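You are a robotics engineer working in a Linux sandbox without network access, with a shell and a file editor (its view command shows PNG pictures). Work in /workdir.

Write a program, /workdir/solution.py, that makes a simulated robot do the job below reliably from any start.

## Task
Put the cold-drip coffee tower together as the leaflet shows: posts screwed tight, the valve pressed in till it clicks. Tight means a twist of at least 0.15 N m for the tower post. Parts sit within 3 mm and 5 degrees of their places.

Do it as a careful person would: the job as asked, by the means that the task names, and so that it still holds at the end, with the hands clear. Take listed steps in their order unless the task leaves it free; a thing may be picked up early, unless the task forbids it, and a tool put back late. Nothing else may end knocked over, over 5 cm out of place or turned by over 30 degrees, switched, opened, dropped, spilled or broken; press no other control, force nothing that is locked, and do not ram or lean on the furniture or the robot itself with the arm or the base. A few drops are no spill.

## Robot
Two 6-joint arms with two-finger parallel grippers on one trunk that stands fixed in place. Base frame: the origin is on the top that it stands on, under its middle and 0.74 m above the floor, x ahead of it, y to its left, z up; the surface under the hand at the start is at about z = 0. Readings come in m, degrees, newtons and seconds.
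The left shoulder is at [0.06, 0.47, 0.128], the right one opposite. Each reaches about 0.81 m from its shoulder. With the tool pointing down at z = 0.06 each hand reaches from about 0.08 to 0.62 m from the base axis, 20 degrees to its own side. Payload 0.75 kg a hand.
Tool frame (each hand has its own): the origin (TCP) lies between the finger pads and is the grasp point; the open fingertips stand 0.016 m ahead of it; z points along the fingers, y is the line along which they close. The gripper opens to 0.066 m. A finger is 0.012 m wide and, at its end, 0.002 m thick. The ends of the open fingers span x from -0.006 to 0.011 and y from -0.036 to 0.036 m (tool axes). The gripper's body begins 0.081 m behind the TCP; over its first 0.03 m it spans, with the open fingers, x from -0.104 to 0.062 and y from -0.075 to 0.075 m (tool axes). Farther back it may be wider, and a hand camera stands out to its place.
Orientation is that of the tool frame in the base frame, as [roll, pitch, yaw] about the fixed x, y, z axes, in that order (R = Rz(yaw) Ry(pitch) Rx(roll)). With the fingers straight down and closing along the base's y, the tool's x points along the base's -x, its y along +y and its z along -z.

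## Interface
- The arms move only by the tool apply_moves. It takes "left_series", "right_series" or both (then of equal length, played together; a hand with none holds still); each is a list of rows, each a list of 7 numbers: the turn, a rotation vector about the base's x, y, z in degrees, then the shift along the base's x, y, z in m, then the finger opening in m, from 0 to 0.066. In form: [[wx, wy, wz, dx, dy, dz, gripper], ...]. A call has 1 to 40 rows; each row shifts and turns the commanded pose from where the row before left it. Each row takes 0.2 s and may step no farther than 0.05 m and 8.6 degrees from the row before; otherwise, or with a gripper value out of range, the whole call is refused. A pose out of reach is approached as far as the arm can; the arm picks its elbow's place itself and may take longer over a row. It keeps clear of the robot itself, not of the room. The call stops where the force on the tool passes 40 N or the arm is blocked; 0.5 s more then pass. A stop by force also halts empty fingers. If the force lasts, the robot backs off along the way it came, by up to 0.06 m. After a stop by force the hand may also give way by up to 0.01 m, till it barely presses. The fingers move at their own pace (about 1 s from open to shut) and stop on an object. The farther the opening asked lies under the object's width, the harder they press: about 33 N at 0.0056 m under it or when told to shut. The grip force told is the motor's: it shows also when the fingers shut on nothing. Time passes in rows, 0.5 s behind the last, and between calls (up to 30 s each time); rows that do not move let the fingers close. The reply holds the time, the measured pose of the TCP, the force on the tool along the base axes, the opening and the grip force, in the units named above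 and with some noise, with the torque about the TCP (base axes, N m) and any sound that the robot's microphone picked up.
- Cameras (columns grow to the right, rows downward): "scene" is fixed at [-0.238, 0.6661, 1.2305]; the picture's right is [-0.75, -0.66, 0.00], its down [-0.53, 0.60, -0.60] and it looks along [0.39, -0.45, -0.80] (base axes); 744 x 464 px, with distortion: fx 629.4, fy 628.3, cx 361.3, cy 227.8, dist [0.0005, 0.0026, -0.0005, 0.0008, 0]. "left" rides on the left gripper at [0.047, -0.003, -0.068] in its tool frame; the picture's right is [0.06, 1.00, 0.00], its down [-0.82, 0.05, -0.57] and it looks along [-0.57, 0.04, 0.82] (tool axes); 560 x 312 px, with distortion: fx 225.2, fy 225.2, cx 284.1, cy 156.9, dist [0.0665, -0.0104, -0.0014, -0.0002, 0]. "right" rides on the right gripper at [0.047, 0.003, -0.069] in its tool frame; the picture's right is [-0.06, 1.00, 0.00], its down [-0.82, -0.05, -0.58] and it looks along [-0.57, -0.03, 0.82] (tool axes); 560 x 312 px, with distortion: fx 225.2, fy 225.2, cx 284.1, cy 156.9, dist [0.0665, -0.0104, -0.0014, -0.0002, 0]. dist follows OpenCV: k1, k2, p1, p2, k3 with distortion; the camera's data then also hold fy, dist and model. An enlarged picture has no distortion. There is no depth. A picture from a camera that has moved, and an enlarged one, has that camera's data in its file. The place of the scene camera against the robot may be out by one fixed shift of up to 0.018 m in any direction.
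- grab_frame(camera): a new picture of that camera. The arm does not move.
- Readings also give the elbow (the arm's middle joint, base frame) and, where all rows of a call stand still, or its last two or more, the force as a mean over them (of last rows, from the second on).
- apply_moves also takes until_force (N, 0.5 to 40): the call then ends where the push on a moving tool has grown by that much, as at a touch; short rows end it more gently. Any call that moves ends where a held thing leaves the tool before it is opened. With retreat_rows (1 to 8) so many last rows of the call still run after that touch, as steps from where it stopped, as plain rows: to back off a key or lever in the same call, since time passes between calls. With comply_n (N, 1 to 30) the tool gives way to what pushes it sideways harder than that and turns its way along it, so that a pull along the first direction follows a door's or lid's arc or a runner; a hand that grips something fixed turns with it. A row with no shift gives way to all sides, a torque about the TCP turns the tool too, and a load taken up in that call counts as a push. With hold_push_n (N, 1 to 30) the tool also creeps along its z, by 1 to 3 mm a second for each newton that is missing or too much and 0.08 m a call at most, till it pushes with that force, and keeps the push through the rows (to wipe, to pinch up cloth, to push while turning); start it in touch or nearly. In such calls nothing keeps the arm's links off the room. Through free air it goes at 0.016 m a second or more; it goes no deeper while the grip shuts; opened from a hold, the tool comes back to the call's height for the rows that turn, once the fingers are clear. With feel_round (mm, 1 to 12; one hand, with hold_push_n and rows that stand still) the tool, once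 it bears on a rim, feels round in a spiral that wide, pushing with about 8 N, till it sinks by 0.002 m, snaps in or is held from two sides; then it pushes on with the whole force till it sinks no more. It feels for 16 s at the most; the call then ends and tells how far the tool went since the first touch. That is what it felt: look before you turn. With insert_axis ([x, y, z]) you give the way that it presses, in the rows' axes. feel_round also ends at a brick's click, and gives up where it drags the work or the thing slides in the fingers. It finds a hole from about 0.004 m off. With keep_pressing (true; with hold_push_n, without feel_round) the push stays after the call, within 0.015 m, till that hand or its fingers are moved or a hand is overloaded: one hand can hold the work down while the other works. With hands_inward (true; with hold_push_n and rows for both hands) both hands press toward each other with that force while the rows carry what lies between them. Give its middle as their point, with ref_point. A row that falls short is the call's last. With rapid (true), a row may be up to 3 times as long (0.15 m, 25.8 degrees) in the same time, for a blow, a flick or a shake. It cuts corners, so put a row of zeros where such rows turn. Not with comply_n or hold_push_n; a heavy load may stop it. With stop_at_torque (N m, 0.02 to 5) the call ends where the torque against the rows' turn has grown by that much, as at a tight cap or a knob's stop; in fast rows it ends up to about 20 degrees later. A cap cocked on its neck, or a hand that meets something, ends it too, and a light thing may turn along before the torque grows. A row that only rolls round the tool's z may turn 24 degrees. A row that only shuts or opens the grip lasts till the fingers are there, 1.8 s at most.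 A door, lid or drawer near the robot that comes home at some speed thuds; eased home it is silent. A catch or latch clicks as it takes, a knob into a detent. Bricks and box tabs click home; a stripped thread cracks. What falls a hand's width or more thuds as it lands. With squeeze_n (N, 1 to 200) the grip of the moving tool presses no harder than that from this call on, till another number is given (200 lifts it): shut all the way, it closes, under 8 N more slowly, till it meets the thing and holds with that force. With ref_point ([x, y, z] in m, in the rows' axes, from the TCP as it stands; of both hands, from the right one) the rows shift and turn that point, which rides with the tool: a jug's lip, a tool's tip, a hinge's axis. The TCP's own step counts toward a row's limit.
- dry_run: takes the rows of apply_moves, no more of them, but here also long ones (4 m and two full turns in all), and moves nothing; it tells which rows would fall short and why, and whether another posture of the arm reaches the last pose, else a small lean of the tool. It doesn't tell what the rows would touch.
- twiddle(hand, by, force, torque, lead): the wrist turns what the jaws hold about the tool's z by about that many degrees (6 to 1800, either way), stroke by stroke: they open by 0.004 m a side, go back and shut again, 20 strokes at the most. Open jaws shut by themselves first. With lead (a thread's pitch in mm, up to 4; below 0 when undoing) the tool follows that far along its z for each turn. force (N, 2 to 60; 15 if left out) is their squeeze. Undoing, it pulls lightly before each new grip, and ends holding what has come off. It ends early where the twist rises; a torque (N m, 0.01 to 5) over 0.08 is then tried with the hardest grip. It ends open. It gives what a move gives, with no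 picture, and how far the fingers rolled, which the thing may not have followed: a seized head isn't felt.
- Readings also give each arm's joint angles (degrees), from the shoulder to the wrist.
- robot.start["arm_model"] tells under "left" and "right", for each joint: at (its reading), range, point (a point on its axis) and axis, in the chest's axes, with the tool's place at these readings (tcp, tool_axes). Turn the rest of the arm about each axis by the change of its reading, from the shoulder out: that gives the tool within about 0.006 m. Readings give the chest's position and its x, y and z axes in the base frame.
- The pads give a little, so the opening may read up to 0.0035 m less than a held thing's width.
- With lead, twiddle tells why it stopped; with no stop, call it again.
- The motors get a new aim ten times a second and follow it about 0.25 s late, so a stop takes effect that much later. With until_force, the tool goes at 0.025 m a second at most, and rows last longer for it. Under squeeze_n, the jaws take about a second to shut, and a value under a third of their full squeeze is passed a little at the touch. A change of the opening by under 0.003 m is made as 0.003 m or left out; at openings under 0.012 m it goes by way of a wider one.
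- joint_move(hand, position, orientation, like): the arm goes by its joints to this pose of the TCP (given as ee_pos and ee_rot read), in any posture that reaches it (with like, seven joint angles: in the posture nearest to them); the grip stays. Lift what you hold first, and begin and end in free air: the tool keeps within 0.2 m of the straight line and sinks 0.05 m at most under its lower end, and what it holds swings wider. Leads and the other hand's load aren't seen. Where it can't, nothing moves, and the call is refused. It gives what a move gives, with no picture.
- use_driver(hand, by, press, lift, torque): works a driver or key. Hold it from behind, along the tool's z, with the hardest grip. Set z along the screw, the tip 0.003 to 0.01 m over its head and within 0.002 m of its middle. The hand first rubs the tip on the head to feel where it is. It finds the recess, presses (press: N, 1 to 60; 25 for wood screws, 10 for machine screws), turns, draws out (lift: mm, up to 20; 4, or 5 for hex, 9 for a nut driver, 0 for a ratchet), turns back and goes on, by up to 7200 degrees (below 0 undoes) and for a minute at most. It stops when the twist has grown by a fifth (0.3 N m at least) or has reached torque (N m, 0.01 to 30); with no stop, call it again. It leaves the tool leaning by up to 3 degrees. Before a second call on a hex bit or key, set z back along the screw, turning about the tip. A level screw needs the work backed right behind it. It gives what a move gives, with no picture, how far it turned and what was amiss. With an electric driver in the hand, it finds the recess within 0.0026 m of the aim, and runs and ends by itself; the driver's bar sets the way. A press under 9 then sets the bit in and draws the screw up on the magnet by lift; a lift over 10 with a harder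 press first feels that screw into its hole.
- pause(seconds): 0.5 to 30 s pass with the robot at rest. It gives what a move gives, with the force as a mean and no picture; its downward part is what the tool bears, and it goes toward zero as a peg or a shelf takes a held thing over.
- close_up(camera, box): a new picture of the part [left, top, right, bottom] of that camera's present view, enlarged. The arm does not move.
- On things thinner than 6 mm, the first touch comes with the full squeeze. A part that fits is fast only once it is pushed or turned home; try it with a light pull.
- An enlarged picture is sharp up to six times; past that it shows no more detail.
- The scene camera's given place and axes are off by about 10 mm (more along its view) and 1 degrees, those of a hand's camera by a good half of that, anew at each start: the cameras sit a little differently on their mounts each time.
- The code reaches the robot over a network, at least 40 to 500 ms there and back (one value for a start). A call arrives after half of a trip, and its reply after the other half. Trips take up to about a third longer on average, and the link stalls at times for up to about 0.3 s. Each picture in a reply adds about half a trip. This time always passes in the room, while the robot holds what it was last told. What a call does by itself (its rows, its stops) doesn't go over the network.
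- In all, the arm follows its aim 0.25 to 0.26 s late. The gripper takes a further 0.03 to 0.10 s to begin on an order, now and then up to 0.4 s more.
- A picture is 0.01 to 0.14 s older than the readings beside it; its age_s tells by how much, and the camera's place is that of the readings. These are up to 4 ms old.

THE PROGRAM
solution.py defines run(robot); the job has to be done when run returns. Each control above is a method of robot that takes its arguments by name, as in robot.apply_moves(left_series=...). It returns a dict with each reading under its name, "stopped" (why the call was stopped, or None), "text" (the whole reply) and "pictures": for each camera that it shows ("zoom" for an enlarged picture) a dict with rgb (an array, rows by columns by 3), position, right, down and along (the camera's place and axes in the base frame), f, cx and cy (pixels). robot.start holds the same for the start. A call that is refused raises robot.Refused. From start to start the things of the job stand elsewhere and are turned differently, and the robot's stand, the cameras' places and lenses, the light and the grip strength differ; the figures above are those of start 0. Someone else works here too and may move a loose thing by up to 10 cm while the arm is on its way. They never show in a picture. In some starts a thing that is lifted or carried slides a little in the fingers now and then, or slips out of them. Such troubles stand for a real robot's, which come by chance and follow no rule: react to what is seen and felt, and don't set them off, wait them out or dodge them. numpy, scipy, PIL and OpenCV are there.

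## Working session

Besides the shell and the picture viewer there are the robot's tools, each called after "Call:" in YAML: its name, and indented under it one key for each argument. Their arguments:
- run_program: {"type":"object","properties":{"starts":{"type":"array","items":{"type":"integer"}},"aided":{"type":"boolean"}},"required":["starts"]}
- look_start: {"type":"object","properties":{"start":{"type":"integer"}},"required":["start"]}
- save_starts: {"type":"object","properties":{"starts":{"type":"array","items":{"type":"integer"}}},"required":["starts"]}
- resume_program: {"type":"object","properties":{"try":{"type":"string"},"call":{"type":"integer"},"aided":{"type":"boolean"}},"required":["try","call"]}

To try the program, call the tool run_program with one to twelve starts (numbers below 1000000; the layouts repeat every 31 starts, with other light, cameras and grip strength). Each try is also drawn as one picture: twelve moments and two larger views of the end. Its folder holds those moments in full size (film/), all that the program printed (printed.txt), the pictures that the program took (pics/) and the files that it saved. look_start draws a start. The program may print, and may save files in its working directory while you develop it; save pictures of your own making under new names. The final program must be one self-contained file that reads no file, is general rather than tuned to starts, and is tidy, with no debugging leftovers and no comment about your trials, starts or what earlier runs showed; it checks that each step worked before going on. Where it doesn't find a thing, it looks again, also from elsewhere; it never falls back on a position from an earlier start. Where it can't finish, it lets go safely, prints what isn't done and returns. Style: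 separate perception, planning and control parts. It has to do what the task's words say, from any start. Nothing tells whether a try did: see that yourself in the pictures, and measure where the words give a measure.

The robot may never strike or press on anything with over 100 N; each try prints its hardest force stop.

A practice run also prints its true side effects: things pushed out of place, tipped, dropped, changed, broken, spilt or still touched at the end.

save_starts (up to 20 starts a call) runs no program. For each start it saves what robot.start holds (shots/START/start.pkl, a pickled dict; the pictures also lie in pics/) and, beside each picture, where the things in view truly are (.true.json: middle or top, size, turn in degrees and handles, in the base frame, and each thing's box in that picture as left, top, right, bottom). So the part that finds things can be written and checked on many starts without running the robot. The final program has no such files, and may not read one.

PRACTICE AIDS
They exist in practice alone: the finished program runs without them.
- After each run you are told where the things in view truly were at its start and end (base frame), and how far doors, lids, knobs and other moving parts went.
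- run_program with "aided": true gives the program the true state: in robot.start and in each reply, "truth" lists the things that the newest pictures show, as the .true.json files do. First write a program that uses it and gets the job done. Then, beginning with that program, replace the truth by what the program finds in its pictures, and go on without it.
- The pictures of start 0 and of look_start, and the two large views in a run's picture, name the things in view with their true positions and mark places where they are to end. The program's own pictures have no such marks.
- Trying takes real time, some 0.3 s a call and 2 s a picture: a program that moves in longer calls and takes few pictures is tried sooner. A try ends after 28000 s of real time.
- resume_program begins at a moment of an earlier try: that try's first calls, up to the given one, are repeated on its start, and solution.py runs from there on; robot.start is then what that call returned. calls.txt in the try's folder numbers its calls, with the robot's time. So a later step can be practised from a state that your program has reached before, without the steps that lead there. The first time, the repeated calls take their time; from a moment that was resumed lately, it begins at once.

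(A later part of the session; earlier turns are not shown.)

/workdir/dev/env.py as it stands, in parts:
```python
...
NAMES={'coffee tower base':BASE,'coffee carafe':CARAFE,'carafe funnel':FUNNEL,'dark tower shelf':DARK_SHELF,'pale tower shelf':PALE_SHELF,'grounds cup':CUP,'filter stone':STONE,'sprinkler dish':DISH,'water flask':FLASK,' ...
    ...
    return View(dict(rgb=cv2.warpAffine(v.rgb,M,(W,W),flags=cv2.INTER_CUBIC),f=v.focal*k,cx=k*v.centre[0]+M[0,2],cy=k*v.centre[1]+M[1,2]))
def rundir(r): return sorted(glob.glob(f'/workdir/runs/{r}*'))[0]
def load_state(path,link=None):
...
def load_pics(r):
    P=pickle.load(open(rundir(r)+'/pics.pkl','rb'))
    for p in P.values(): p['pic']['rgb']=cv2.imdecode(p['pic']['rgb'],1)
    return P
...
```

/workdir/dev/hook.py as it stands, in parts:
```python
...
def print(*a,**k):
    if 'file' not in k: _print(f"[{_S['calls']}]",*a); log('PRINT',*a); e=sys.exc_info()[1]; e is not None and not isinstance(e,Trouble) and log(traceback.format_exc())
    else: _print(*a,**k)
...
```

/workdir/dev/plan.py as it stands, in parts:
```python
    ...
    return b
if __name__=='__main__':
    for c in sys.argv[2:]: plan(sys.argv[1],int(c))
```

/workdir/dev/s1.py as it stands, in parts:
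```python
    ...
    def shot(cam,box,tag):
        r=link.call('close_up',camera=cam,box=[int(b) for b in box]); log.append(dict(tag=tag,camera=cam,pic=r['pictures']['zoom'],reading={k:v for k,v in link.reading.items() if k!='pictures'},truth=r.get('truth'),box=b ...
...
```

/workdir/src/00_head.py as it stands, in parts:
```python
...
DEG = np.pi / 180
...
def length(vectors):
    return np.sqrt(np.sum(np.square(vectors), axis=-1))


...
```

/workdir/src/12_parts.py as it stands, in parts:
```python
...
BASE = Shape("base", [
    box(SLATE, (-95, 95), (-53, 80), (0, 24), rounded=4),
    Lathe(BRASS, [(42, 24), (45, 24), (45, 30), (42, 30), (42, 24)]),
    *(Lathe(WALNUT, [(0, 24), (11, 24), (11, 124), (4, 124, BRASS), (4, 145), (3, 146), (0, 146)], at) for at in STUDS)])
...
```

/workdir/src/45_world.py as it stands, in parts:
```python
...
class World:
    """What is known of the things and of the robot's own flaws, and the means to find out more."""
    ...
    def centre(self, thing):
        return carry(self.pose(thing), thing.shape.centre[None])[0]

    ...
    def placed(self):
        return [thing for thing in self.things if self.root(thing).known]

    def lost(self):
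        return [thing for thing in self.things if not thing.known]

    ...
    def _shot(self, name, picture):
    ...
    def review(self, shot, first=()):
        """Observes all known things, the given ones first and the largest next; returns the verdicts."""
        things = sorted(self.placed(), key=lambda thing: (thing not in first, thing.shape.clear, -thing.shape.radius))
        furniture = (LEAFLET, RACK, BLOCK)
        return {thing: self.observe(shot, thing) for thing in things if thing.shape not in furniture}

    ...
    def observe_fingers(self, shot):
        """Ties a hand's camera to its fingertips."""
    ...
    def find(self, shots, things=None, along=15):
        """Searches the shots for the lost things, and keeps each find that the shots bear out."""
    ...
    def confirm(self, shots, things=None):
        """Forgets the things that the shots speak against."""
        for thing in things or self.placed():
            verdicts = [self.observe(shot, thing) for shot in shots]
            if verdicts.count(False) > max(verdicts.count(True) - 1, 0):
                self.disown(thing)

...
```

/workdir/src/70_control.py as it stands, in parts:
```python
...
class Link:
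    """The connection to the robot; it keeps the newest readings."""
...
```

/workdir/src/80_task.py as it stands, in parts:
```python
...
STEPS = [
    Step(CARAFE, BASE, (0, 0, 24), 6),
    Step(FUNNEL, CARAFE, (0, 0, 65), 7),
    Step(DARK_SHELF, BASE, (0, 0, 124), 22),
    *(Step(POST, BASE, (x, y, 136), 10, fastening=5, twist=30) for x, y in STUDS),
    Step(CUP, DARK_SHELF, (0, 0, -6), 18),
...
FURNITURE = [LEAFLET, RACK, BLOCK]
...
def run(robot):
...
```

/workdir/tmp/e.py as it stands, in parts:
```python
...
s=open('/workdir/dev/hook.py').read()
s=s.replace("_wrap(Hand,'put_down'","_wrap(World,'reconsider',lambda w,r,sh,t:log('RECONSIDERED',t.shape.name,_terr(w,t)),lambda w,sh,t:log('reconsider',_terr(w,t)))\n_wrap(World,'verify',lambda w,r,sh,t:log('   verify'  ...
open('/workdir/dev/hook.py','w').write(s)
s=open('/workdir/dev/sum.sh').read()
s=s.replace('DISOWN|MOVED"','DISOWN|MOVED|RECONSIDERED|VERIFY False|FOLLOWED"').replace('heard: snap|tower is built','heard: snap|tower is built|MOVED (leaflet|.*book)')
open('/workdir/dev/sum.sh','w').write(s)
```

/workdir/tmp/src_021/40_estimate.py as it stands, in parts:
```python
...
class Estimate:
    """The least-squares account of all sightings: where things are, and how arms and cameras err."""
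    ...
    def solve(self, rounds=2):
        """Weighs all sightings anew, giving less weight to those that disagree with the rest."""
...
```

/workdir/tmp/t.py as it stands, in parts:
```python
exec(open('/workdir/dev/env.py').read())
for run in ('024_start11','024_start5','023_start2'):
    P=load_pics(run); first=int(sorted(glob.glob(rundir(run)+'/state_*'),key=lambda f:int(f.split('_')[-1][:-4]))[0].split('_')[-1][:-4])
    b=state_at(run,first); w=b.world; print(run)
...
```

```bash
cd /workdir && cat > dev/replay.py <<'E'
exec(open('/workdir/dev/env.py').read())
VERB='-v' in sys.argv
_ms=match_shape; _L={}
def match_shape(*a):
    m=_ms(*a); _L['m']=m; return m
_add=Estimate.add
def _a(s,x,l):
    r=_add(s,x,l); _L['f']=x.misfit; return r
Estimate.add=_a
_ob=World._observe
def _o(w,shot,t):
    _L.clear(); v=_ob(w,shot,t); m=_L.get('m')
    if m is not None: shot.__dict__.setdefault('notes',{})[t]=(v,m.support,m.share,_L.get('f'))
    return v
World._observe=_o
def notes(shot): return ', '.join(f"{t.shape.name[:5]}:{ {True:'Y',False:'N',None:'?'}[v]}{s:.2f}/{h:.2f}"+(f'/{f:.0f}' if f is not None else '') for t,(v,s,h,f) in shot.__dict__.get('notes',{}).items())
def errors(w,truth):
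    A,B,N=[],[],[]
    for t in w.placed():
        c=[np.array(u['centre']) for u in truth if NAMES.get(u['name']) is t.shape]
        if c: A.append(w.centre(t)); B.append(min(c,key=lambda x:length(x-A[-1]))); N.append(t.shape.name)
    A,B=np.array(A),np.array(B); keep=length(A-B)<.045
    a,b=A[keep]-A[keep].mean(0),B[keep]-B[keep].mean(0); R=Rotation.align_vectors(b,a)[0]
    res=R.apply(A-A[keep].mean(0))-(B-B[keep].mean(0))
    return (A-B)[keep].mean(0)*1000,R.as_rotvec()/DEG,dict(zip([f'{n}{i}' for i,n in enumerate(N)],res*1000))
def setup(run):
    P=load_pics(run); n0=int(run.split('start')[1]); first=min(int(f.split('_')[-1][:-4]) for f in glob.glob(rundir(run)+'/state_*'))
    start=pickle.load(open(f'/workdir/shots/{n0}/start.pkl','rb'))
    link=Link.__new__(Link); link.reading=start; link.clicks=0
    w=World(link,[BASE,*FURNITURE,*(s.shape for s in STEPS)])
    truth=[t for p in P.values() for t in p['truth']][:0]
    seen={}
    for n,p in P.items():
        if n<=first:
            for t in p['truth']:
                if 'centre' in t: seen[t['name'],tuple(np.round(t['centre'],2))]=t
    pics=[p for n,p in P.items() if n<=first]; pics=[pics[0]]+[p for p in pics[1:] if p['name']!='scene' and p['pic']['f']<240][:12]
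    def shoot(p): link.reading=p['reading']; return w._shot(p['name'],p['pic'])
    return w,pics,shoot,list(seen.values())
def report(run,w,shots,truth,t0):
    m,r,res=errors(w,truth); e=np.array([length(v) for v in res.values()])
    allv=[x for s in shots for x in s.__dict__.get('notes',{}).values()]
    return f"{run[:3]}/{run.split('start')[1]:>2} off {m.round(0)} rot {r.round(1)} res rms {np.sqrt(np.mean(e**2)):.1f} max {e.max():.1f} {max(res,key=lambda k:length(res[k]))} Y {sum(x[0] is True for x in allv)} N {sum(x[0] is False for x in allv)} gated {sum(x[0] is False and x[1]>.75 for x in allv)} misfit {np.mean([min(s.misfit,50) for s in w.estimate.sightings]):.1f} lost {[t.shape.name for t in w.lost()]} {time.time()-t0:.0f}s"
def old(run):
    t0=time.time(); w,pics,shoot,truth=setup(run); base=w.things[0]
    shots=[shoot(pics[0])]; w.find(shots)
    if VERB: print(notes(shots[0])); print(errors(w,truth))
    for p in pics[1:]:
        shots.append(shoot(p)); w.observe_fingers(shots[-1]); w.review(shots[-1],[base]); w.estimate.solve(1)
        if VERB: print(p['name'],notes(shots[-1]))
    w.confirm(shots); w.find(shots[:0:-1]+shots[:1]); w.estimate.solve()
    return report(run,w,shots,truth,t0)
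if __name__=='__main__':
    from multiprocessing import Pool
    runs=[os.path.basename(d) for r in sys.argv[2:] if r[0]!='-' for d in sorted(glob.glob(f'/workdir/runs/{r}*'))]
    with Pool(2) as pool:
        for line in pool.imap(globals()[sys.argv[1]],runs): print(line,flush=True)
E
ls shots | tr '\n' ' '; python3 dev/replay.py old 025_start14 -v | cut -c1-900 | head -5
```

```text
0 1 10 11 12 13 14 15 16 17 18 19 2 3 4 5 6 7 8 9 025/14 off [  2. -10.   0.] rot [-0.2 -0.   0.4] res rms 1.8 max 4.9 carafe1 Y 91 N 22 gated 11 misfit 10.5 lost [] 37s
pale :Y0.89/0.60/0, block:Y0.90/1.00/16, base:Y0.79/1.00/4, dark :Y0.62/0.84/1, leafl:Y0.76/1.00/8, valve:Y0.95/1.00/9, post:Y0.96/1.00/10, post:Y0.95/1.00/9, caraf:Y0.90/1.00/4, flask:Y0.92/1.00/7, cup:Y0.90/0.90/10, post:Y0.93/1.00/6, filte:Y0.92/0.65/6, lid:Y0.87/1.00/5, sprin:Y0.94/1.00/3, funne:Y0.70/1.00/3
(array([ 10.39, -32.44,   2.35]), array([-0.58,  0.05, -0.17]), {'base0': array([-0.55,  1.95,  0.28]), 'carafe1': array([ 3.41, -3.65, -5.22]), 'funnel2': array([-7.2 , 11.09, 12.3 ]), 'dark shelf3': array([-1.28,  1.78,  0.7 ]), 'post4': array([-0.09,  0.21,  0.23]), 'post5': array([ 0.73, -1.07, -2.25]), 'post6': array([ 0.54, -0.72, -1.38]), 'cup7': array([ 1.94, -4.48, -0.81]), 'filter stone8': array([ 0.09, -1.34, -0.97]), 'sprinkler dish9': array([ 0.1 , -0.89,  0.24]), 'pale shelf10': array([-1.2 ,  2.17,  0.29]), 'valve11': array([ 1.97, -2.62, -2.08]), 'flask12': array([ 2.39, -2.92, -1.95]), 'lid13': array([-0.87,  0.48,  0.64])})
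left base:N0.90/0.89/54, post:N0.46/0.76, post:Y0.95/1.00/18, post:Y0.85/0.49/1, funne:Y0.67/0.49/12, caraf:N0.83/0.54/52, flask:Y0.57/0.97/7, cup:Y0.60/0.86/8
left base:N0.89/0.93/63, post:Y0.87/1.00/15, post:N0.94/1.00/66, post:Y0.87/0.60/27, filte:Y0.94/1.00/3, cup:Y0.80/1.00/1
```

```bash
cd /workdir && ls && wc -l src/*.py && ls dev && ls -d runs* try* 2>/dev/null | head; cat dev/replay.py
```

```text
__pycache__
dev
pics
runs
shots
solution.py
src
start0
tmp
   113 src/00_head.py
   232 src/10_solids.py
    39 src/12_parts.py
    18 src/14_furniture.py
    51 src/20_arm_model.py
    44 src/22_robot_shapes.py
   350 src/30_vision.py
   140 src/35_search.py
   178 src/40_estimate.py
   324 src/45_world.py
   140 src/50_room.py
    36 src/52_views.py
   218 src/54_grasps.py
    78 src/56_errands.py
   170 src/70_control.py
   331 src/75_hand.py
   352 src/80_task.py
  2814 total
boot.py
boot2.py
colours.py
e1.py
e2.py
e3.py
e4.py
e5.py
ed.py
env.py
firstv.py
fitfinger.py
fitprof.py
flaws.py
geo0.py
gmm.py
hook.py
inhand.py
join.py
lib0.py
mk.sh
plan.py
replay.py
s1.py
sh.py
sheet.py
sum.sh
t1.py
t2.py
t3.py
t4.py
t5.py
t6.py
t7.py
t8.py
tplan.py
tsearch.py
tturn.py
x1.py
x2.py
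x3.py
x4.py
x5.py
runs
exec(open('/workdir/dev/env.py').read())
VERB='-v' in sys.argv
_ms=match_shape; _L={}
def match_shape(*a):
    m=_ms(*a); _L['m']=m; return m
_add=Estimate.add
def _a(s,x,l):
    r=_add(s,x,l); _L['f']=x.misfit; return r
Estimate.add=_a
_ob=World._observe
def _o(w,shot,t):
    _L.clear(); v=_ob(w,shot,t); m=_L.get('m')
    if m is not None: shot.__dict__.setdefault('notes',{})[t]=(v,m.support,m.share,_L.get('f'))
    return v
World._observe=_o
def notes(shot): return ', '.join(f"{t.shape.name[:5]}:{ {True:'Y',False:'N',None:'?'}[v]}{s:.2f}/{h:.2f}"+(f'/{f:.0f}' if f is not None else '') for t,(v,s,h,f) in shot.__dict__.get('notes',{}).items())
def errors(w,truth):
    A,B,N=[],[],[]
    for t in w.placed():
        c=[np.array(u['centre']) for u in truth if NAMES.get(u['name']) is t.shape]
        if c: A.append(w.centre(t)); B.append(min(c,key=lambda x:length(x-A[-1]))); N.append(t.shape.name)
    A,B=np.array(A),np.array(B); keep=length(A-B)<.045
    a,b=A[keep]-A[keep].mean(0),B[keep]-B[keep].mean(0); R=Rotation.align_vectors(b,a)[0]
    res=R.apply(A-A[keep].mean(0))-(B-B[keep].mean(0))
    return (A-B)[keep].mean(0)*1000,R.as_rotvec()/DEG,dict(zip([f'{n}{i}' for i,n in enumerate(N)],res*1000))
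def setup(run):
    P=load_pics(run); n0=int(run.split('start')[1]); first=min(int(f.split('_')[-1][:-4]) for f in glob.glob(rundir(run)+'/state_*'))
    start=pickle.load(open(f'/workdir/shots/{n0}/start.pkl','rb'))
    link=Link.__new__(Link); link.reading=start; link.clicks=0
    w=World(link,[BASE,*FURNITURE,*(s.shape for s in STEPS)])
    truth=[t for p in P.values() for t in p['truth']][:0]
    seen={}
    for n,p in P.items():
        if n<=first:
            for t in p['truth']:
                if 'centre' in t: seen[t['name'],tuple(np.round(t['centre'],2))]=t
    pics=[p for n,p in P.items() if n<=first]; pics=[pics[0]]+[p for p in pics[1:] if p['name']!='scene' and p['pic']['f']<240][:12]
    def shoot(p): link.reading=p['reading']; return w._shot(p['name'],p['pic'])
    return w,pics,shoot,list(seen.values())
def report(run,w,shots,truth,t0):
    m,r,res=errors(w,truth); e=np.array([length(v) for v in res.values()])
    allv=[x for s in shots for x in s.__dict__.get('notes',{}).values()]
    return f"{run[:3]}/{run.split('start')[1]:>2} off {m.round(0)} rot {r.round(1)} res rms {np.sqrt(np.mean(e**2)):.1f} max {e.max():.1f} {max(res,key=lambda k:length(res[k]))} Y {sum(x[0] is True for x in allv)} N {sum(x[0] is False for x in allv)} gated {sum(x[0] is False and x[1]>.75 for x in allv)} misfit {np.mean([min(s.misfit,50) for s in w.estimate.sightings]):.1f} lost {[t.shape.name for t in w.lost()]} {time.time()-t0:.0f}s"
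def old(run):
    t0=time.time(); w,pics,shoot,truth=setup(run); base=w.things[0]
    shots=[shoot(pics[0])]; w.find(shots)
    if VERB: print(notes(shots[0])); print(errors(w,truth))
    for p in pics[1:]:
        shots.append(shoot(p)); w.observe_fingers(shots[-1]); w.review(shots[-1],[base]); w.estimate.solve(1)
        if VERB: print(p['name'],notes(shots[-1]))
    w.confirm(shots); w.find(shots[:0:-1]+shots[:1]); w.estimate.solve()
    return report(run,w,shots,truth,t0)
if __name__=='__main__':
    from multiprocessing import Pool
    runs=[os.path.basename(d) for r in sys.argv[2:] if r[0]!='-' for d in sorted(glob.glob(f'/workdir/runs/{r}*'))]
    with Pool(2) as pool:
        for line in pool.imap(globals()[sys.argv[1]],runs): print(line,flush=True)
```

```bash
cd /workdir && cat src/40_estimate.py src/45_world.py
```

```text
@dataclass(eq=False)
class Unknown:
    """Some numbers that are believed to be near zero, within `doubt`."""
    doubt: np.ndarray
    value: np.ndarray
    index: np.ndarray


def moved_to(slopes, lever):
    """Slopes of a nudge, restated for an origin that lies `lever` away."""
    moved = slopes.copy()
    moved[:3] -= cross_matrix(lever) @ slopes[3:]
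    return moved


class Place:
    """A pose, given against a parent place up to an unknown nudge."""

    def __init__(self, parent, nominal, unknown=None):
        self.parent, self.nominal, self.unknown = parent, nominal, unknown

    @property
    def local(self):
        return nudged(self.nominal, self.unknown.value) if self.unknown else self.nominal

    def locate(self, known):
        """The pose in the base frame, the slopes of its nudge, and the unknowns' indices that these are for."""
        if self not in known:
            known[self] = self._locate(known)
        return known[self]

    def _locate(self, known):
        parent, slopes, index = (np.eye(4), np.zeros((6, 0)), np.zeros(0, int))
        if self.parent:
            parent, slopes, index = self.parent.locate(known)
        pose = parent @ self.local
        slopes = moved_to(slopes, pose[:3, 3] - parent[:3, 3])
        if self.unknown:
            slopes = np.hstack([slopes, np.kron(np.eye(2), parent[:3, :3])])
            index = np.concatenate([index, self.unknown.index])
        return pose, slopes, index

    @property
    def pose(self):
        return self.locate({})[0]


class Flaws:
    """How an arm truly stands against its readings: its foot is a little off, and so is each joint."""
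    FOOT = [2.5 * MM, 2 * MM, 0.8 * MM, 0.1 * DEG, 0.2 * DEG, 0.3 * DEG]
    JOINTS = np.array([0.8, 0.7, 0.7, 2.5, 1.8, 2.5]) * DEG

    def __init__(self, hand, estimate):
        self.hand = hand
        self.foot = Place(None, np.eye(4), estimate.unknown(self.FOOT))
        self.offsets = estimate.unknown(self.JOINTS)

    def links(self, q):
        """The true poses of the links and the tool at these readings."""
        return list(self.foot.local @ np.array(link_poses(self.hand, q + self.offsets.value)))

    def readings(self, tool):
        """The readings at which the tool truly has this pose."""
        return joints_for(self.hand, inverse(self.foot.local) @ tool) - self.offsets.value


class Stance(Place):
    """The tool's true place at one reading of the joints; its own nudge is what the flaws don't explain."""
    DOUBT = [0.25 * MM] * 3 + [0.08 * DEG] * 3

    def __init__(self, flaws, q, estimate):
        super().__init__(flaws.foot, None, estimate.unknown(self.DOUBT))
        self.flaws, self.q = flaws, q

    def _locate(self, known):
        foot, slopes, index = self.parent.locate(known)
        links = self.flaws.links(self.q)
        tcp = links[-1][:3, 3]
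        slopes = np.hstack([moved_to(slopes, tcp - foot[:3, 3]), joint_twists(links, tcp), np.eye(6)])
        index = np.concatenate([index, self.flaws.offsets.index, self.unknown.index])
        return nudged(links[-1], self.unknown.value), slopes, index


def relate(viewer, place, known):
    """One place in another's axes: the pose, the slopes of its nudge, and their unknowns' indices."""
    viewer_pose, viewer_slopes, viewer_index = viewer.locate(known)
    pose, slopes, index = place.locate(known)
    slopes = np.hstack([slopes, -moved_to(viewer_slopes, pose[:3, 3] - viewer_pose[:3, 3])])
    index, column = np.unique(np.concatenate([index, viewer_index]), return_inverse=True)
    slopes = np.kron(np.eye(2), viewer_pose[:3, :3].T) @ slopes @ np.eye(len(index))[column]
    return inverse(viewer_pose) @ pose, slopes, index


@dataclass(eq=False)
class Sighting:
    camera: Place
    place: Place
    match: Match
    thing: object
    misfit: float = 0.0


class Estimate:
    """The least-squares account of all sightings: where things are, and how arms and cameras err."""
    FADING = 0.25

    def __init__(self):
        self.unknowns, self.sightings = [], []
        self.covariance = np.zeros((0, 0))
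        self.earlier_values, self.earlier_information = np.zeros(0), np.zeros((0, 0))

    def unknown(self, doubt):
        doubt = np.array(doubt, float)
        self.unknowns.append(Unknown(doubt, 0 * doubt, len(self.covariance) + np.arange(len(doubt))))
        self.covariance = linalg.block_diag(self.covariance, np.diag(doubt ** 2))
        return self.unknowns[-1]

    def expect(self, viewer, place):
        """One place's pose in another's axes, and the spread of that."""
        pose, slopes, index = relate(viewer, place, {})
        return pose, slopes @ self.covariance[np.ix_(index, index)] @ slopes.T

    def _residual(self, sighting, known):
        pose, slopes, index = relate(sighting.camera, sighting.place, known)
        match = sighting.match
        residual = match.weights @ nudge_between(match.pose, pose, sighting.thing.shape.round) - match.pull
        return residual, match.weights @ slopes, index

    def add(self, sighting, limit):
        """Takes a sighting in at once, unless it goes against what is known by more than the limit."""
        residual, slopes, index = self._residual(sighting, {})
        shared = self.covariance[:, index] @ slopes.T
        expected = np.linalg.inv(slopes @ shared[index] + np.eye(6))
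        sighting.misfit = residual @ expected @ residual
        if sighting.misfit > limit:
            return False
        self.sightings.append(sighting)
        self.covariance -= shared @ expected @ shared.T
        self._step(-shared @ expected @ residual)
        return True

    def _step(self, step):
        for unknown in self.unknowns:
            unknown.value = unknown.value + step[unknown.index]

    def solve(self, rounds=2):
        """Weighs all sightings anew, giving less weight to those that disagree with the rest."""
        doubt = np.concatenate([unknown.doubt for unknown in self.unknowns])
        fresh = doubt[len(self.earlier_values):]
        for _ in range(rounds):
            information = linalg.block_diag(self.earlier_information, np.diag(fresh ** -2.0))
            values = np.concatenate([unknown.value for unknown in self.unknowns])
            demand = information @ (np.append(self.earlier_values, 0 * fresh) - values)
            known = {}
            for sighting in self.sightings:
                residual, slopes, index = self._residual(sighting, known)
                sighting.misfit = residual @ residual
                weighted = slopes.T / (1 + (sighting.misfit / 20) ** 2)
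                information[np.ix_(index, index)] += weighted @ slopes
                demand[index] -= weighted @ residual
            scale = np.outer(doubt, doubt)
            self.covariance = np.linalg.inv(information * scale) * scale
            self._step(self.covariance @ demand)

    def sum_up(self, unknowns):
        """Keeps what the sightings tell of these unknowns, a little faded, and forgets all else."""
        index = np.concatenate([unknown.index for unknown in unknowns])
        doubt = np.concatenate([unknown.doubt for unknown in unknowns])
        scale = np.outer(doubt, doubt)
        information = (1 - self.FADING) * np.linalg.inv(self.covariance[np.ix_(index, index)] / scale)
        information += self.FADING * np.eye(len(index))
        self.covariance, self.earlier_information = np.linalg.inv(information) * scale, information / scale
        self.earlier_values = np.concatenate([unknown.value for unknown in unknowns])
        self.unknowns, self.sightings = unknowns, []
        for unknown, new_index in zip(unknowns, np.arange(len(index)).reshape(-1, 6)):
            unknown.index = new_index




def camera_pose(picture):
    left, _, right = np.linalg.svd(np.column_stack([picture["right"], picture["down"], picture["along"]]))
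    return frame(left @ right, picture["position"])


def doubt(along, up, lean, spin):
    """A doubt about a pose, from millimetres along and across a level face and degrees of lean and spin."""
    return np.array([along * MM, along * MM, up * MM, lean * DEG, lean * DEG, spin * DEG])


class Camera:
    """A camera's mount, on the stand or on a hand, and its lens."""

    def __init__(self, name, link, estimate):
        picture = link.reading["pictures"][name]
        self.lens = View(picture)
        self.white = self.lens.white
        self.mount = camera_pose(picture)
        if name in HANDS:
            self.mount = inverse(link.tool(name)) @ self.mount
        self.unknown = estimate.unknown(doubt(4.5, 7, 0.45, 0.45) if name in HANDS else doubt(13, 13, 0.9, 0.9))

    def box_round(self, points):
        """The part of the camera's view that shows the points (camera axes), in the view's proportions."""
        size = self.lens.size
        pixels = self.lens.project(points[points[:, Z] > 0.02]).clip(0, size)
        if len(pixels) == 0:
            return [0, 0, *size.tolist()]
        half = size / 2 * np.clip(1.15 * np.max(np.ptp(pixels, axis=0) / size), 1 / 6, 1)
        middle = np.clip((pixels.min(axis=0) + pixels.max(axis=0)) / 2, half, size - half)
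        return np.concatenate([middle - half, middle + half]).round().astype(int).tolist()


@dataclass(eq=False)
class Thing:
    """A thing on the table, in a hand or seated on another thing; or one whose place is not known."""
    shape: Shape
    bearer: object = None       # None for the table, a hand's name, or a Thing
    nominal: np.ndarray = None  # the pose of its pivot in the bearer's axes
    unknown: Unknown = None
    pivot: np.ndarray = None
    last_seen: np.ndarray = None
    turned: float = 0.0         # how far it has been screwed on

    @property
    def known(self):
        return self.nominal is not None

    @property
    def seated(self):
        return isinstance(self.bearer, Thing)

    def place_on(self, parent):
        return Place(Place(parent, self.nominal, self.unknown), shift(*-self.pivot))

    @property
    def local(self):
        return self.place_on(None).pose


@dataclass(eq=False)
class Shot:
    """A view, with the places that the camera and the hands had when it was taken."""
    name: str
    view: View
    camera: Place
    stances: dict
    openings: dict
    verdicts: dict = field(default_factory=dict)


class World:
    """What is known of the things and of the robot's own flaws, and the means to find out more."""
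    SLACK = np.diag(doubt(0.4, 0.4, 0.3, 0.3)) ** 2
    GATE = 45

    def __init__(self, link, shapes):
        self.link, self.estimate = link, Estimate()
        self.flaws = {hand: Flaws(hand, self.estimate) for hand in HANDS}
        self.cameras = {name: Camera(name, link, self.estimate) for name in ("scene", *HANDS)}
        self.finger_errors = {hand: self.estimate.unknown(doubt(0.5, 1.2, 0.5, 0.5)) for hand in HANDS}
        self.things = [Thing(shape) for shape in shapes]
        self._stances = {}

    # Where things are

    def links(self, hand):
        return self.flaws[hand].links(self.link.joints(hand))

    def tool(self, hand):
        return self.links(hand)[-1]

    def mount(self, name):
        return nudged(self.cameras[name].mount, self.cameras[name].unknown.value)

    def pose(self, thing):
        """The pose of a thing, a hand or (for None) the table."""
        if isinstance(thing, Thing):
            return self.pose(thing.bearer) @ thing.local
        return self.tool(thing) if thing else np.eye(4)

    def centre(self, thing):
        return carry(self.pose(thing), thing.shape.centre[None])[0]

    def held_by(self, hand):
        return next((thing for thing in self.things if thing.bearer == hand), None)

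    def root(self, thing):
        return self.root(thing.bearer) if thing.seated else thing

    def tower(self, thing):
        """All that stands on the same foot as the thing."""
        return [other for other in self.things if self.root(other) is self.root(thing)]

    def placed(self):
        return [thing for thing in self.things if self.root(thing).known]

    def lost(self):
        return [thing for thing in self.things if not thing.known]

    def assume(self, thing, pose, how_far, bearer=None, pivot=None):
        """Starts afresh on a thing's place: near this pose, borne by the bearer, turning about the pivot."""
        thing.bearer, thing.pivot = bearer, thing.shape.centre if pivot is None else pivot
        thing.nominal = inverse(self.pose(bearer)) @ pose @ shift(*thing.pivot)
        thing.unknown = self.estimate.unknown(how_far)

    def assume_loose(self, thing, pose, along, spin=3):
        """As `assume`, for a thing that stands flat on the table or else lies some other way."""
        shelf_like = thing.shape in (DARK_SHELF, PALE_SHELF)
        if tilt_of(pose) < 7 * DEG and abs(pose[Z, 3]) < 10 * MM and not shelf_like:
            flat = shift(*pose[:2, 3]) @ turn(Z, np.arctan2(pose[Y, X], pose[X, X]))
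            self.assume(thing, flat, doubt(along, 0.15, 0.08, spin), pivot=np.zeros(3))
        else:
            self.assume(thing, pose, doubt(along, min(along, 8), min(along, 6), max(spin, min(along, 6))))

    def loosen(self, thing, how_far):
        """Allows for a thing having moved a little on its bearer."""
        self.assume(thing, self.pose(thing), how_far, thing.bearer, thing.pivot)

    def loosen_on_table(self, thing, along):
        """Allows for a thing having been pushed by some millimetres."""
        if self.stands_flat(thing):
            self.assume_loose(thing, self.pose(thing), along, spin=0.5 * along)
        else:
            self.loosen(thing, doubt(along, 0.75 * along, 0.75 * along, 0.75 * along))

    def stands_flat(self, thing):
        pose = self.pose(thing)
        return thing.bearer is None and tilt_of(pose) < 1 * DEG and abs(pose[Z, 3]) < 2 * MM

    def lose(self, thing):
        thing.last_seen = self.centre(thing)
        thing.bearer = thing.nominal = None

    def sum_up(self):
        """Closes the account of the shots so far; they can't be read again."""
        unknowns = [camera.unknown for camera in self.cameras.values()] + list(self.finger_errors.values())
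        unknowns += [unknown for flaws in self.flaws.values() for unknown in (flaws.foot.unknown, flaws.offsets)]
        self.estimate.sum_up(unknowns + [thing.unknown for thing in self.things if thing.known])
        self._stances = {}

    # Taking pictures

    def photograph(self, name, points=None):
        """A close-up round the points (base frame), or of all that the camera sees."""
        camera = self.cameras[name]
        to_camera = inverse(self.pose(name if name in HANDS else None) @ self.mount(name))
        box = camera.box_round(np.zeros((0, 3)) if points is None else carry(to_camera, points))
        return self._shot(name, self.link.close_up(name, box))

    def panorama(self):
        """The whole work area as the scene camera sees it, put together from close-ups."""
        lens, pose = self.cameras["scene"].lens, self.mount("scene")
        corners = np.array(list(itertools.product(*WORK_AREA.T, (0, 0.12))))
        pixels = lens.project(carry(inverse(pose), corners)).clip(0, lens.size)
        low, span = pixels.min(axis=0), np.ptp(pixels, axis=0)
        magnification = 950 * length(pose[:3, 3] - corners.mean(axis=0)) / lens.focal
        counts = np.ceil(span * magnification / lens.size - 0.25).clip(1).astype(int)
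        tile = np.minimum(lens.size * (np.max(span / counts / lens.size) + 0.01), lens.size)
        starts = np.linspace(low, low + span - tile, counts.max()).clip(0, lens.size - tile)
        starts = [np.linspace(starts[0, k], starts[-1, k], counts[k]) for k in (X, Y)]
        boxes = [np.concatenate([start, start + tile]).astype(int).tolist() for start in itertools.product(*starts)]
        return self._shot("scene", mosaic([self.link.close_up("scene", box) for box in boxes]))

    def _shot(self, name, picture):
        for hand in HANDS:
            q = self.link.joints(hand)
            if hand not in self._stances or np.abs(q - self._stances[hand].q).max() > 0.2 * DEG:
                self._stances[hand] = Stance(self.flaws[hand], q, self.estimate)
        camera, view = self.cameras[name], View(picture)
        place = Place(self._stances.get(name), camera.mount, camera.unknown)
        view.balance(place.pose, camera.white)
        camera.white = view.white
        return Shot(name, view, place, dict(self._stances), {hand: self.link.opening(hand) for hand in HANDS})

    def _place(self, thing, shot):
        if isinstance(thing, Thing):
            return thing.place_on(self._place(thing.bearer, shot))
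        return shot.stances.get(thing)

    def surroundings(self, shot, but=None):
        """The robot and the known things as shapes and poses in the shot's camera axes."""
        items = FIXTURES + [(thing.shape, self._place(thing, shot).pose) for thing in self.placed() if thing is not but]
        for hand, stance in shot.stances.items():
            shapes = arm_shapes(self.flaws[hand].links(stance.q), shot.openings[hand])
            items += shapes[-2:] if hand == shot.name else shapes
        to_camera = inverse(shot.camera.pose)
        return [(shape, to_camera @ pose) for shape, pose in items]

    # Reading pictures

    def observe(self, shot, thing):
        """True if the shot shows the thing where it is expected, False if not, None if it can't tell."""
        question = thing.unknown, self.root(thing).unknown
        if not shot.verdicts.get(question):
            shot.verdicts[question] = self._observe(shot, thing)
        return shot.verdicts[question]

    def _observe(self, shot, thing):
        place, shape = self._place(thing, shot), thing.shape
        guess, spread = self.estimate.expect(shot.camera, place)
        points = carry(guess, shape.skin)
        if shot.view.shows(points).mean() < 0.2 or shot.view.focal * shape.radius < 13 * length(points[0]):
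            return None
        everything = self.surroundings(shot, thing)
        opaque = [item for item in everything if not item[0].clear]
        for slack, blockers in ((1, opaque), (1, everything), (30, opaque)):
            match = match_shape(shot.view, shape, guess, spread + slack * self.SLACK, blockers)
            if match is None or match.share < 0.25:
                return None
            if match.support > 0.55 and self.estimate.add(Sighting(shot.camera, place, match, thing), self.GATE):
                return True
            if match.share < 0.55 and blockers is everything:
                return None
        return False

    def review(self, shot, first=()):
        """Observes all known things, the given ones first and the largest next; returns the verdicts."""
        things = sorted(self.placed(), key=lambda thing: (thing not in first, thing.shape.clear, -thing.shape.radius))
        furniture = (LEAFLET, RACK, BLOCK)
        return {thing: self.observe(shot, thing) for thing in things if thing.shape not in furniture}

    def look(self, name, things, around=()):
        """Takes a close-up of the things and of the points around, and reviews it."""
        points = np.vstack([carry(self.pose(thing), thing.shape.skin) for thing in things] + list(around))
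        shot = self.photograph(name, points)
        return shot, self.review(shot, things)

    def look_harder(self, shots, thing, usual):
        """Searches the shots ever farther round a thing's place, beyond the usual doubt; True if it is seen."""
        for times in (2.5, 6):
            self.loosen(thing, usual * times)
            if any([self.observe(shot, thing) for shot in shots]):
                return True
        self.loosen(thing, usual)
        return False

    def verify(self, shots, support):
        """Like `observe`, for the tower that a support is part of; one that has been pushed a little is followed."""
        verdict = self._observe_tower(shots, support)
        for along in (4, 12, 1.5):
            if verdict is False:
                self.loosen_on_table(self.root(support), along)
                verdict = bool(self._observe_tower(shots, support))
        return verdict

    def _observe_tower(self, shots, support):
        parts = sorted(self.tower(support), key=lambda part: (part.shape.clear, -part.shape.radius))
        telling = [part for part in parts if part is support or not part.shape.round]
        verdicts = {part: [self.observe(shot, part) for shot in shots] for part in parts}
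        seen = [part for part in parts if True in verdicts[part]]
        if set(seen) & set(telling) or sum(part.shape is POST for part in seen) > 1:
            return True
        return False if any(False in verdicts[part] for part in telling) else None

    def observe_fingers(self, shot):
        """Ties a hand's camera to its fingertips."""
        ends, roots = fingers(shot.openings[shot.name])
        place = Place(shot.stances[shot.name], np.eye(4), self.finger_errors[shot.name])
        guess, spread = self.estimate.expect(shot.camera, place)
        match = match_shape(shot.view, ends, guess, spread + self.SLACK, [(roots, guess)])
        return bool(match and match.support > 0.5
                    and self.estimate.add(Sighting(shot.camera, place, match, Thing(ends)), self.GATE))

    def _unexplained(self, shot):
        """The shot's view without all that the known things account for, and its camera's pose."""
        view = View(shot.view.picture)
        view.white = shot.view.white
        for shape, pose in self.surroundings(shot):
            view.claim(shape, pose)
        return view, shot.camera.pose

    def reconsider(self, shots, thing):
        """Lets the shots decide anew how a loose thing lies."""
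        pose = self.pose(thing)
        self.disown(thing)
        self.assume_loose(thing, likeliest_pose([self._unexplained(shot) for shot in shots], thing.shape, pose), 8)

    def find(self, shots, things=None, along=15):
        """Searches the shots for the lost things, and keeps each find that the shots bear out."""
        for shot in shots:
            lost = [thing for thing in things or self.things if not thing.known]
            if not lost:
                return
            for find in identify(*self._unexplained(shot), [thing.shape for thing in lost]):
                thing = next(thing for thing in lost if thing.shape is find.shape and not thing.known)
                self.assume_loose(thing, find.pose, along)
                self.confirm(sorted(shots, key=lambda other: other is not shot), [thing])

    def confirm(self, shots, things=None):
        """Forgets the things that the shots speak against."""
        for thing in things or self.placed():
            verdicts = [self.observe(shot, thing) for shot in shots]
            if verdicts.count(False) > max(verdicts.count(True) - 1, 0):
                self.disown(thing)

    def disown(self, thing):
        """Forgets a find that turned out wrong, along with what was concluded from it."""
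        self.estimate.sightings = [sighting for sighting in self.estimate.sightings
                                   if sighting.thing is not thing]
        self.lose(thing)
        self.estimate.solve(1)
```

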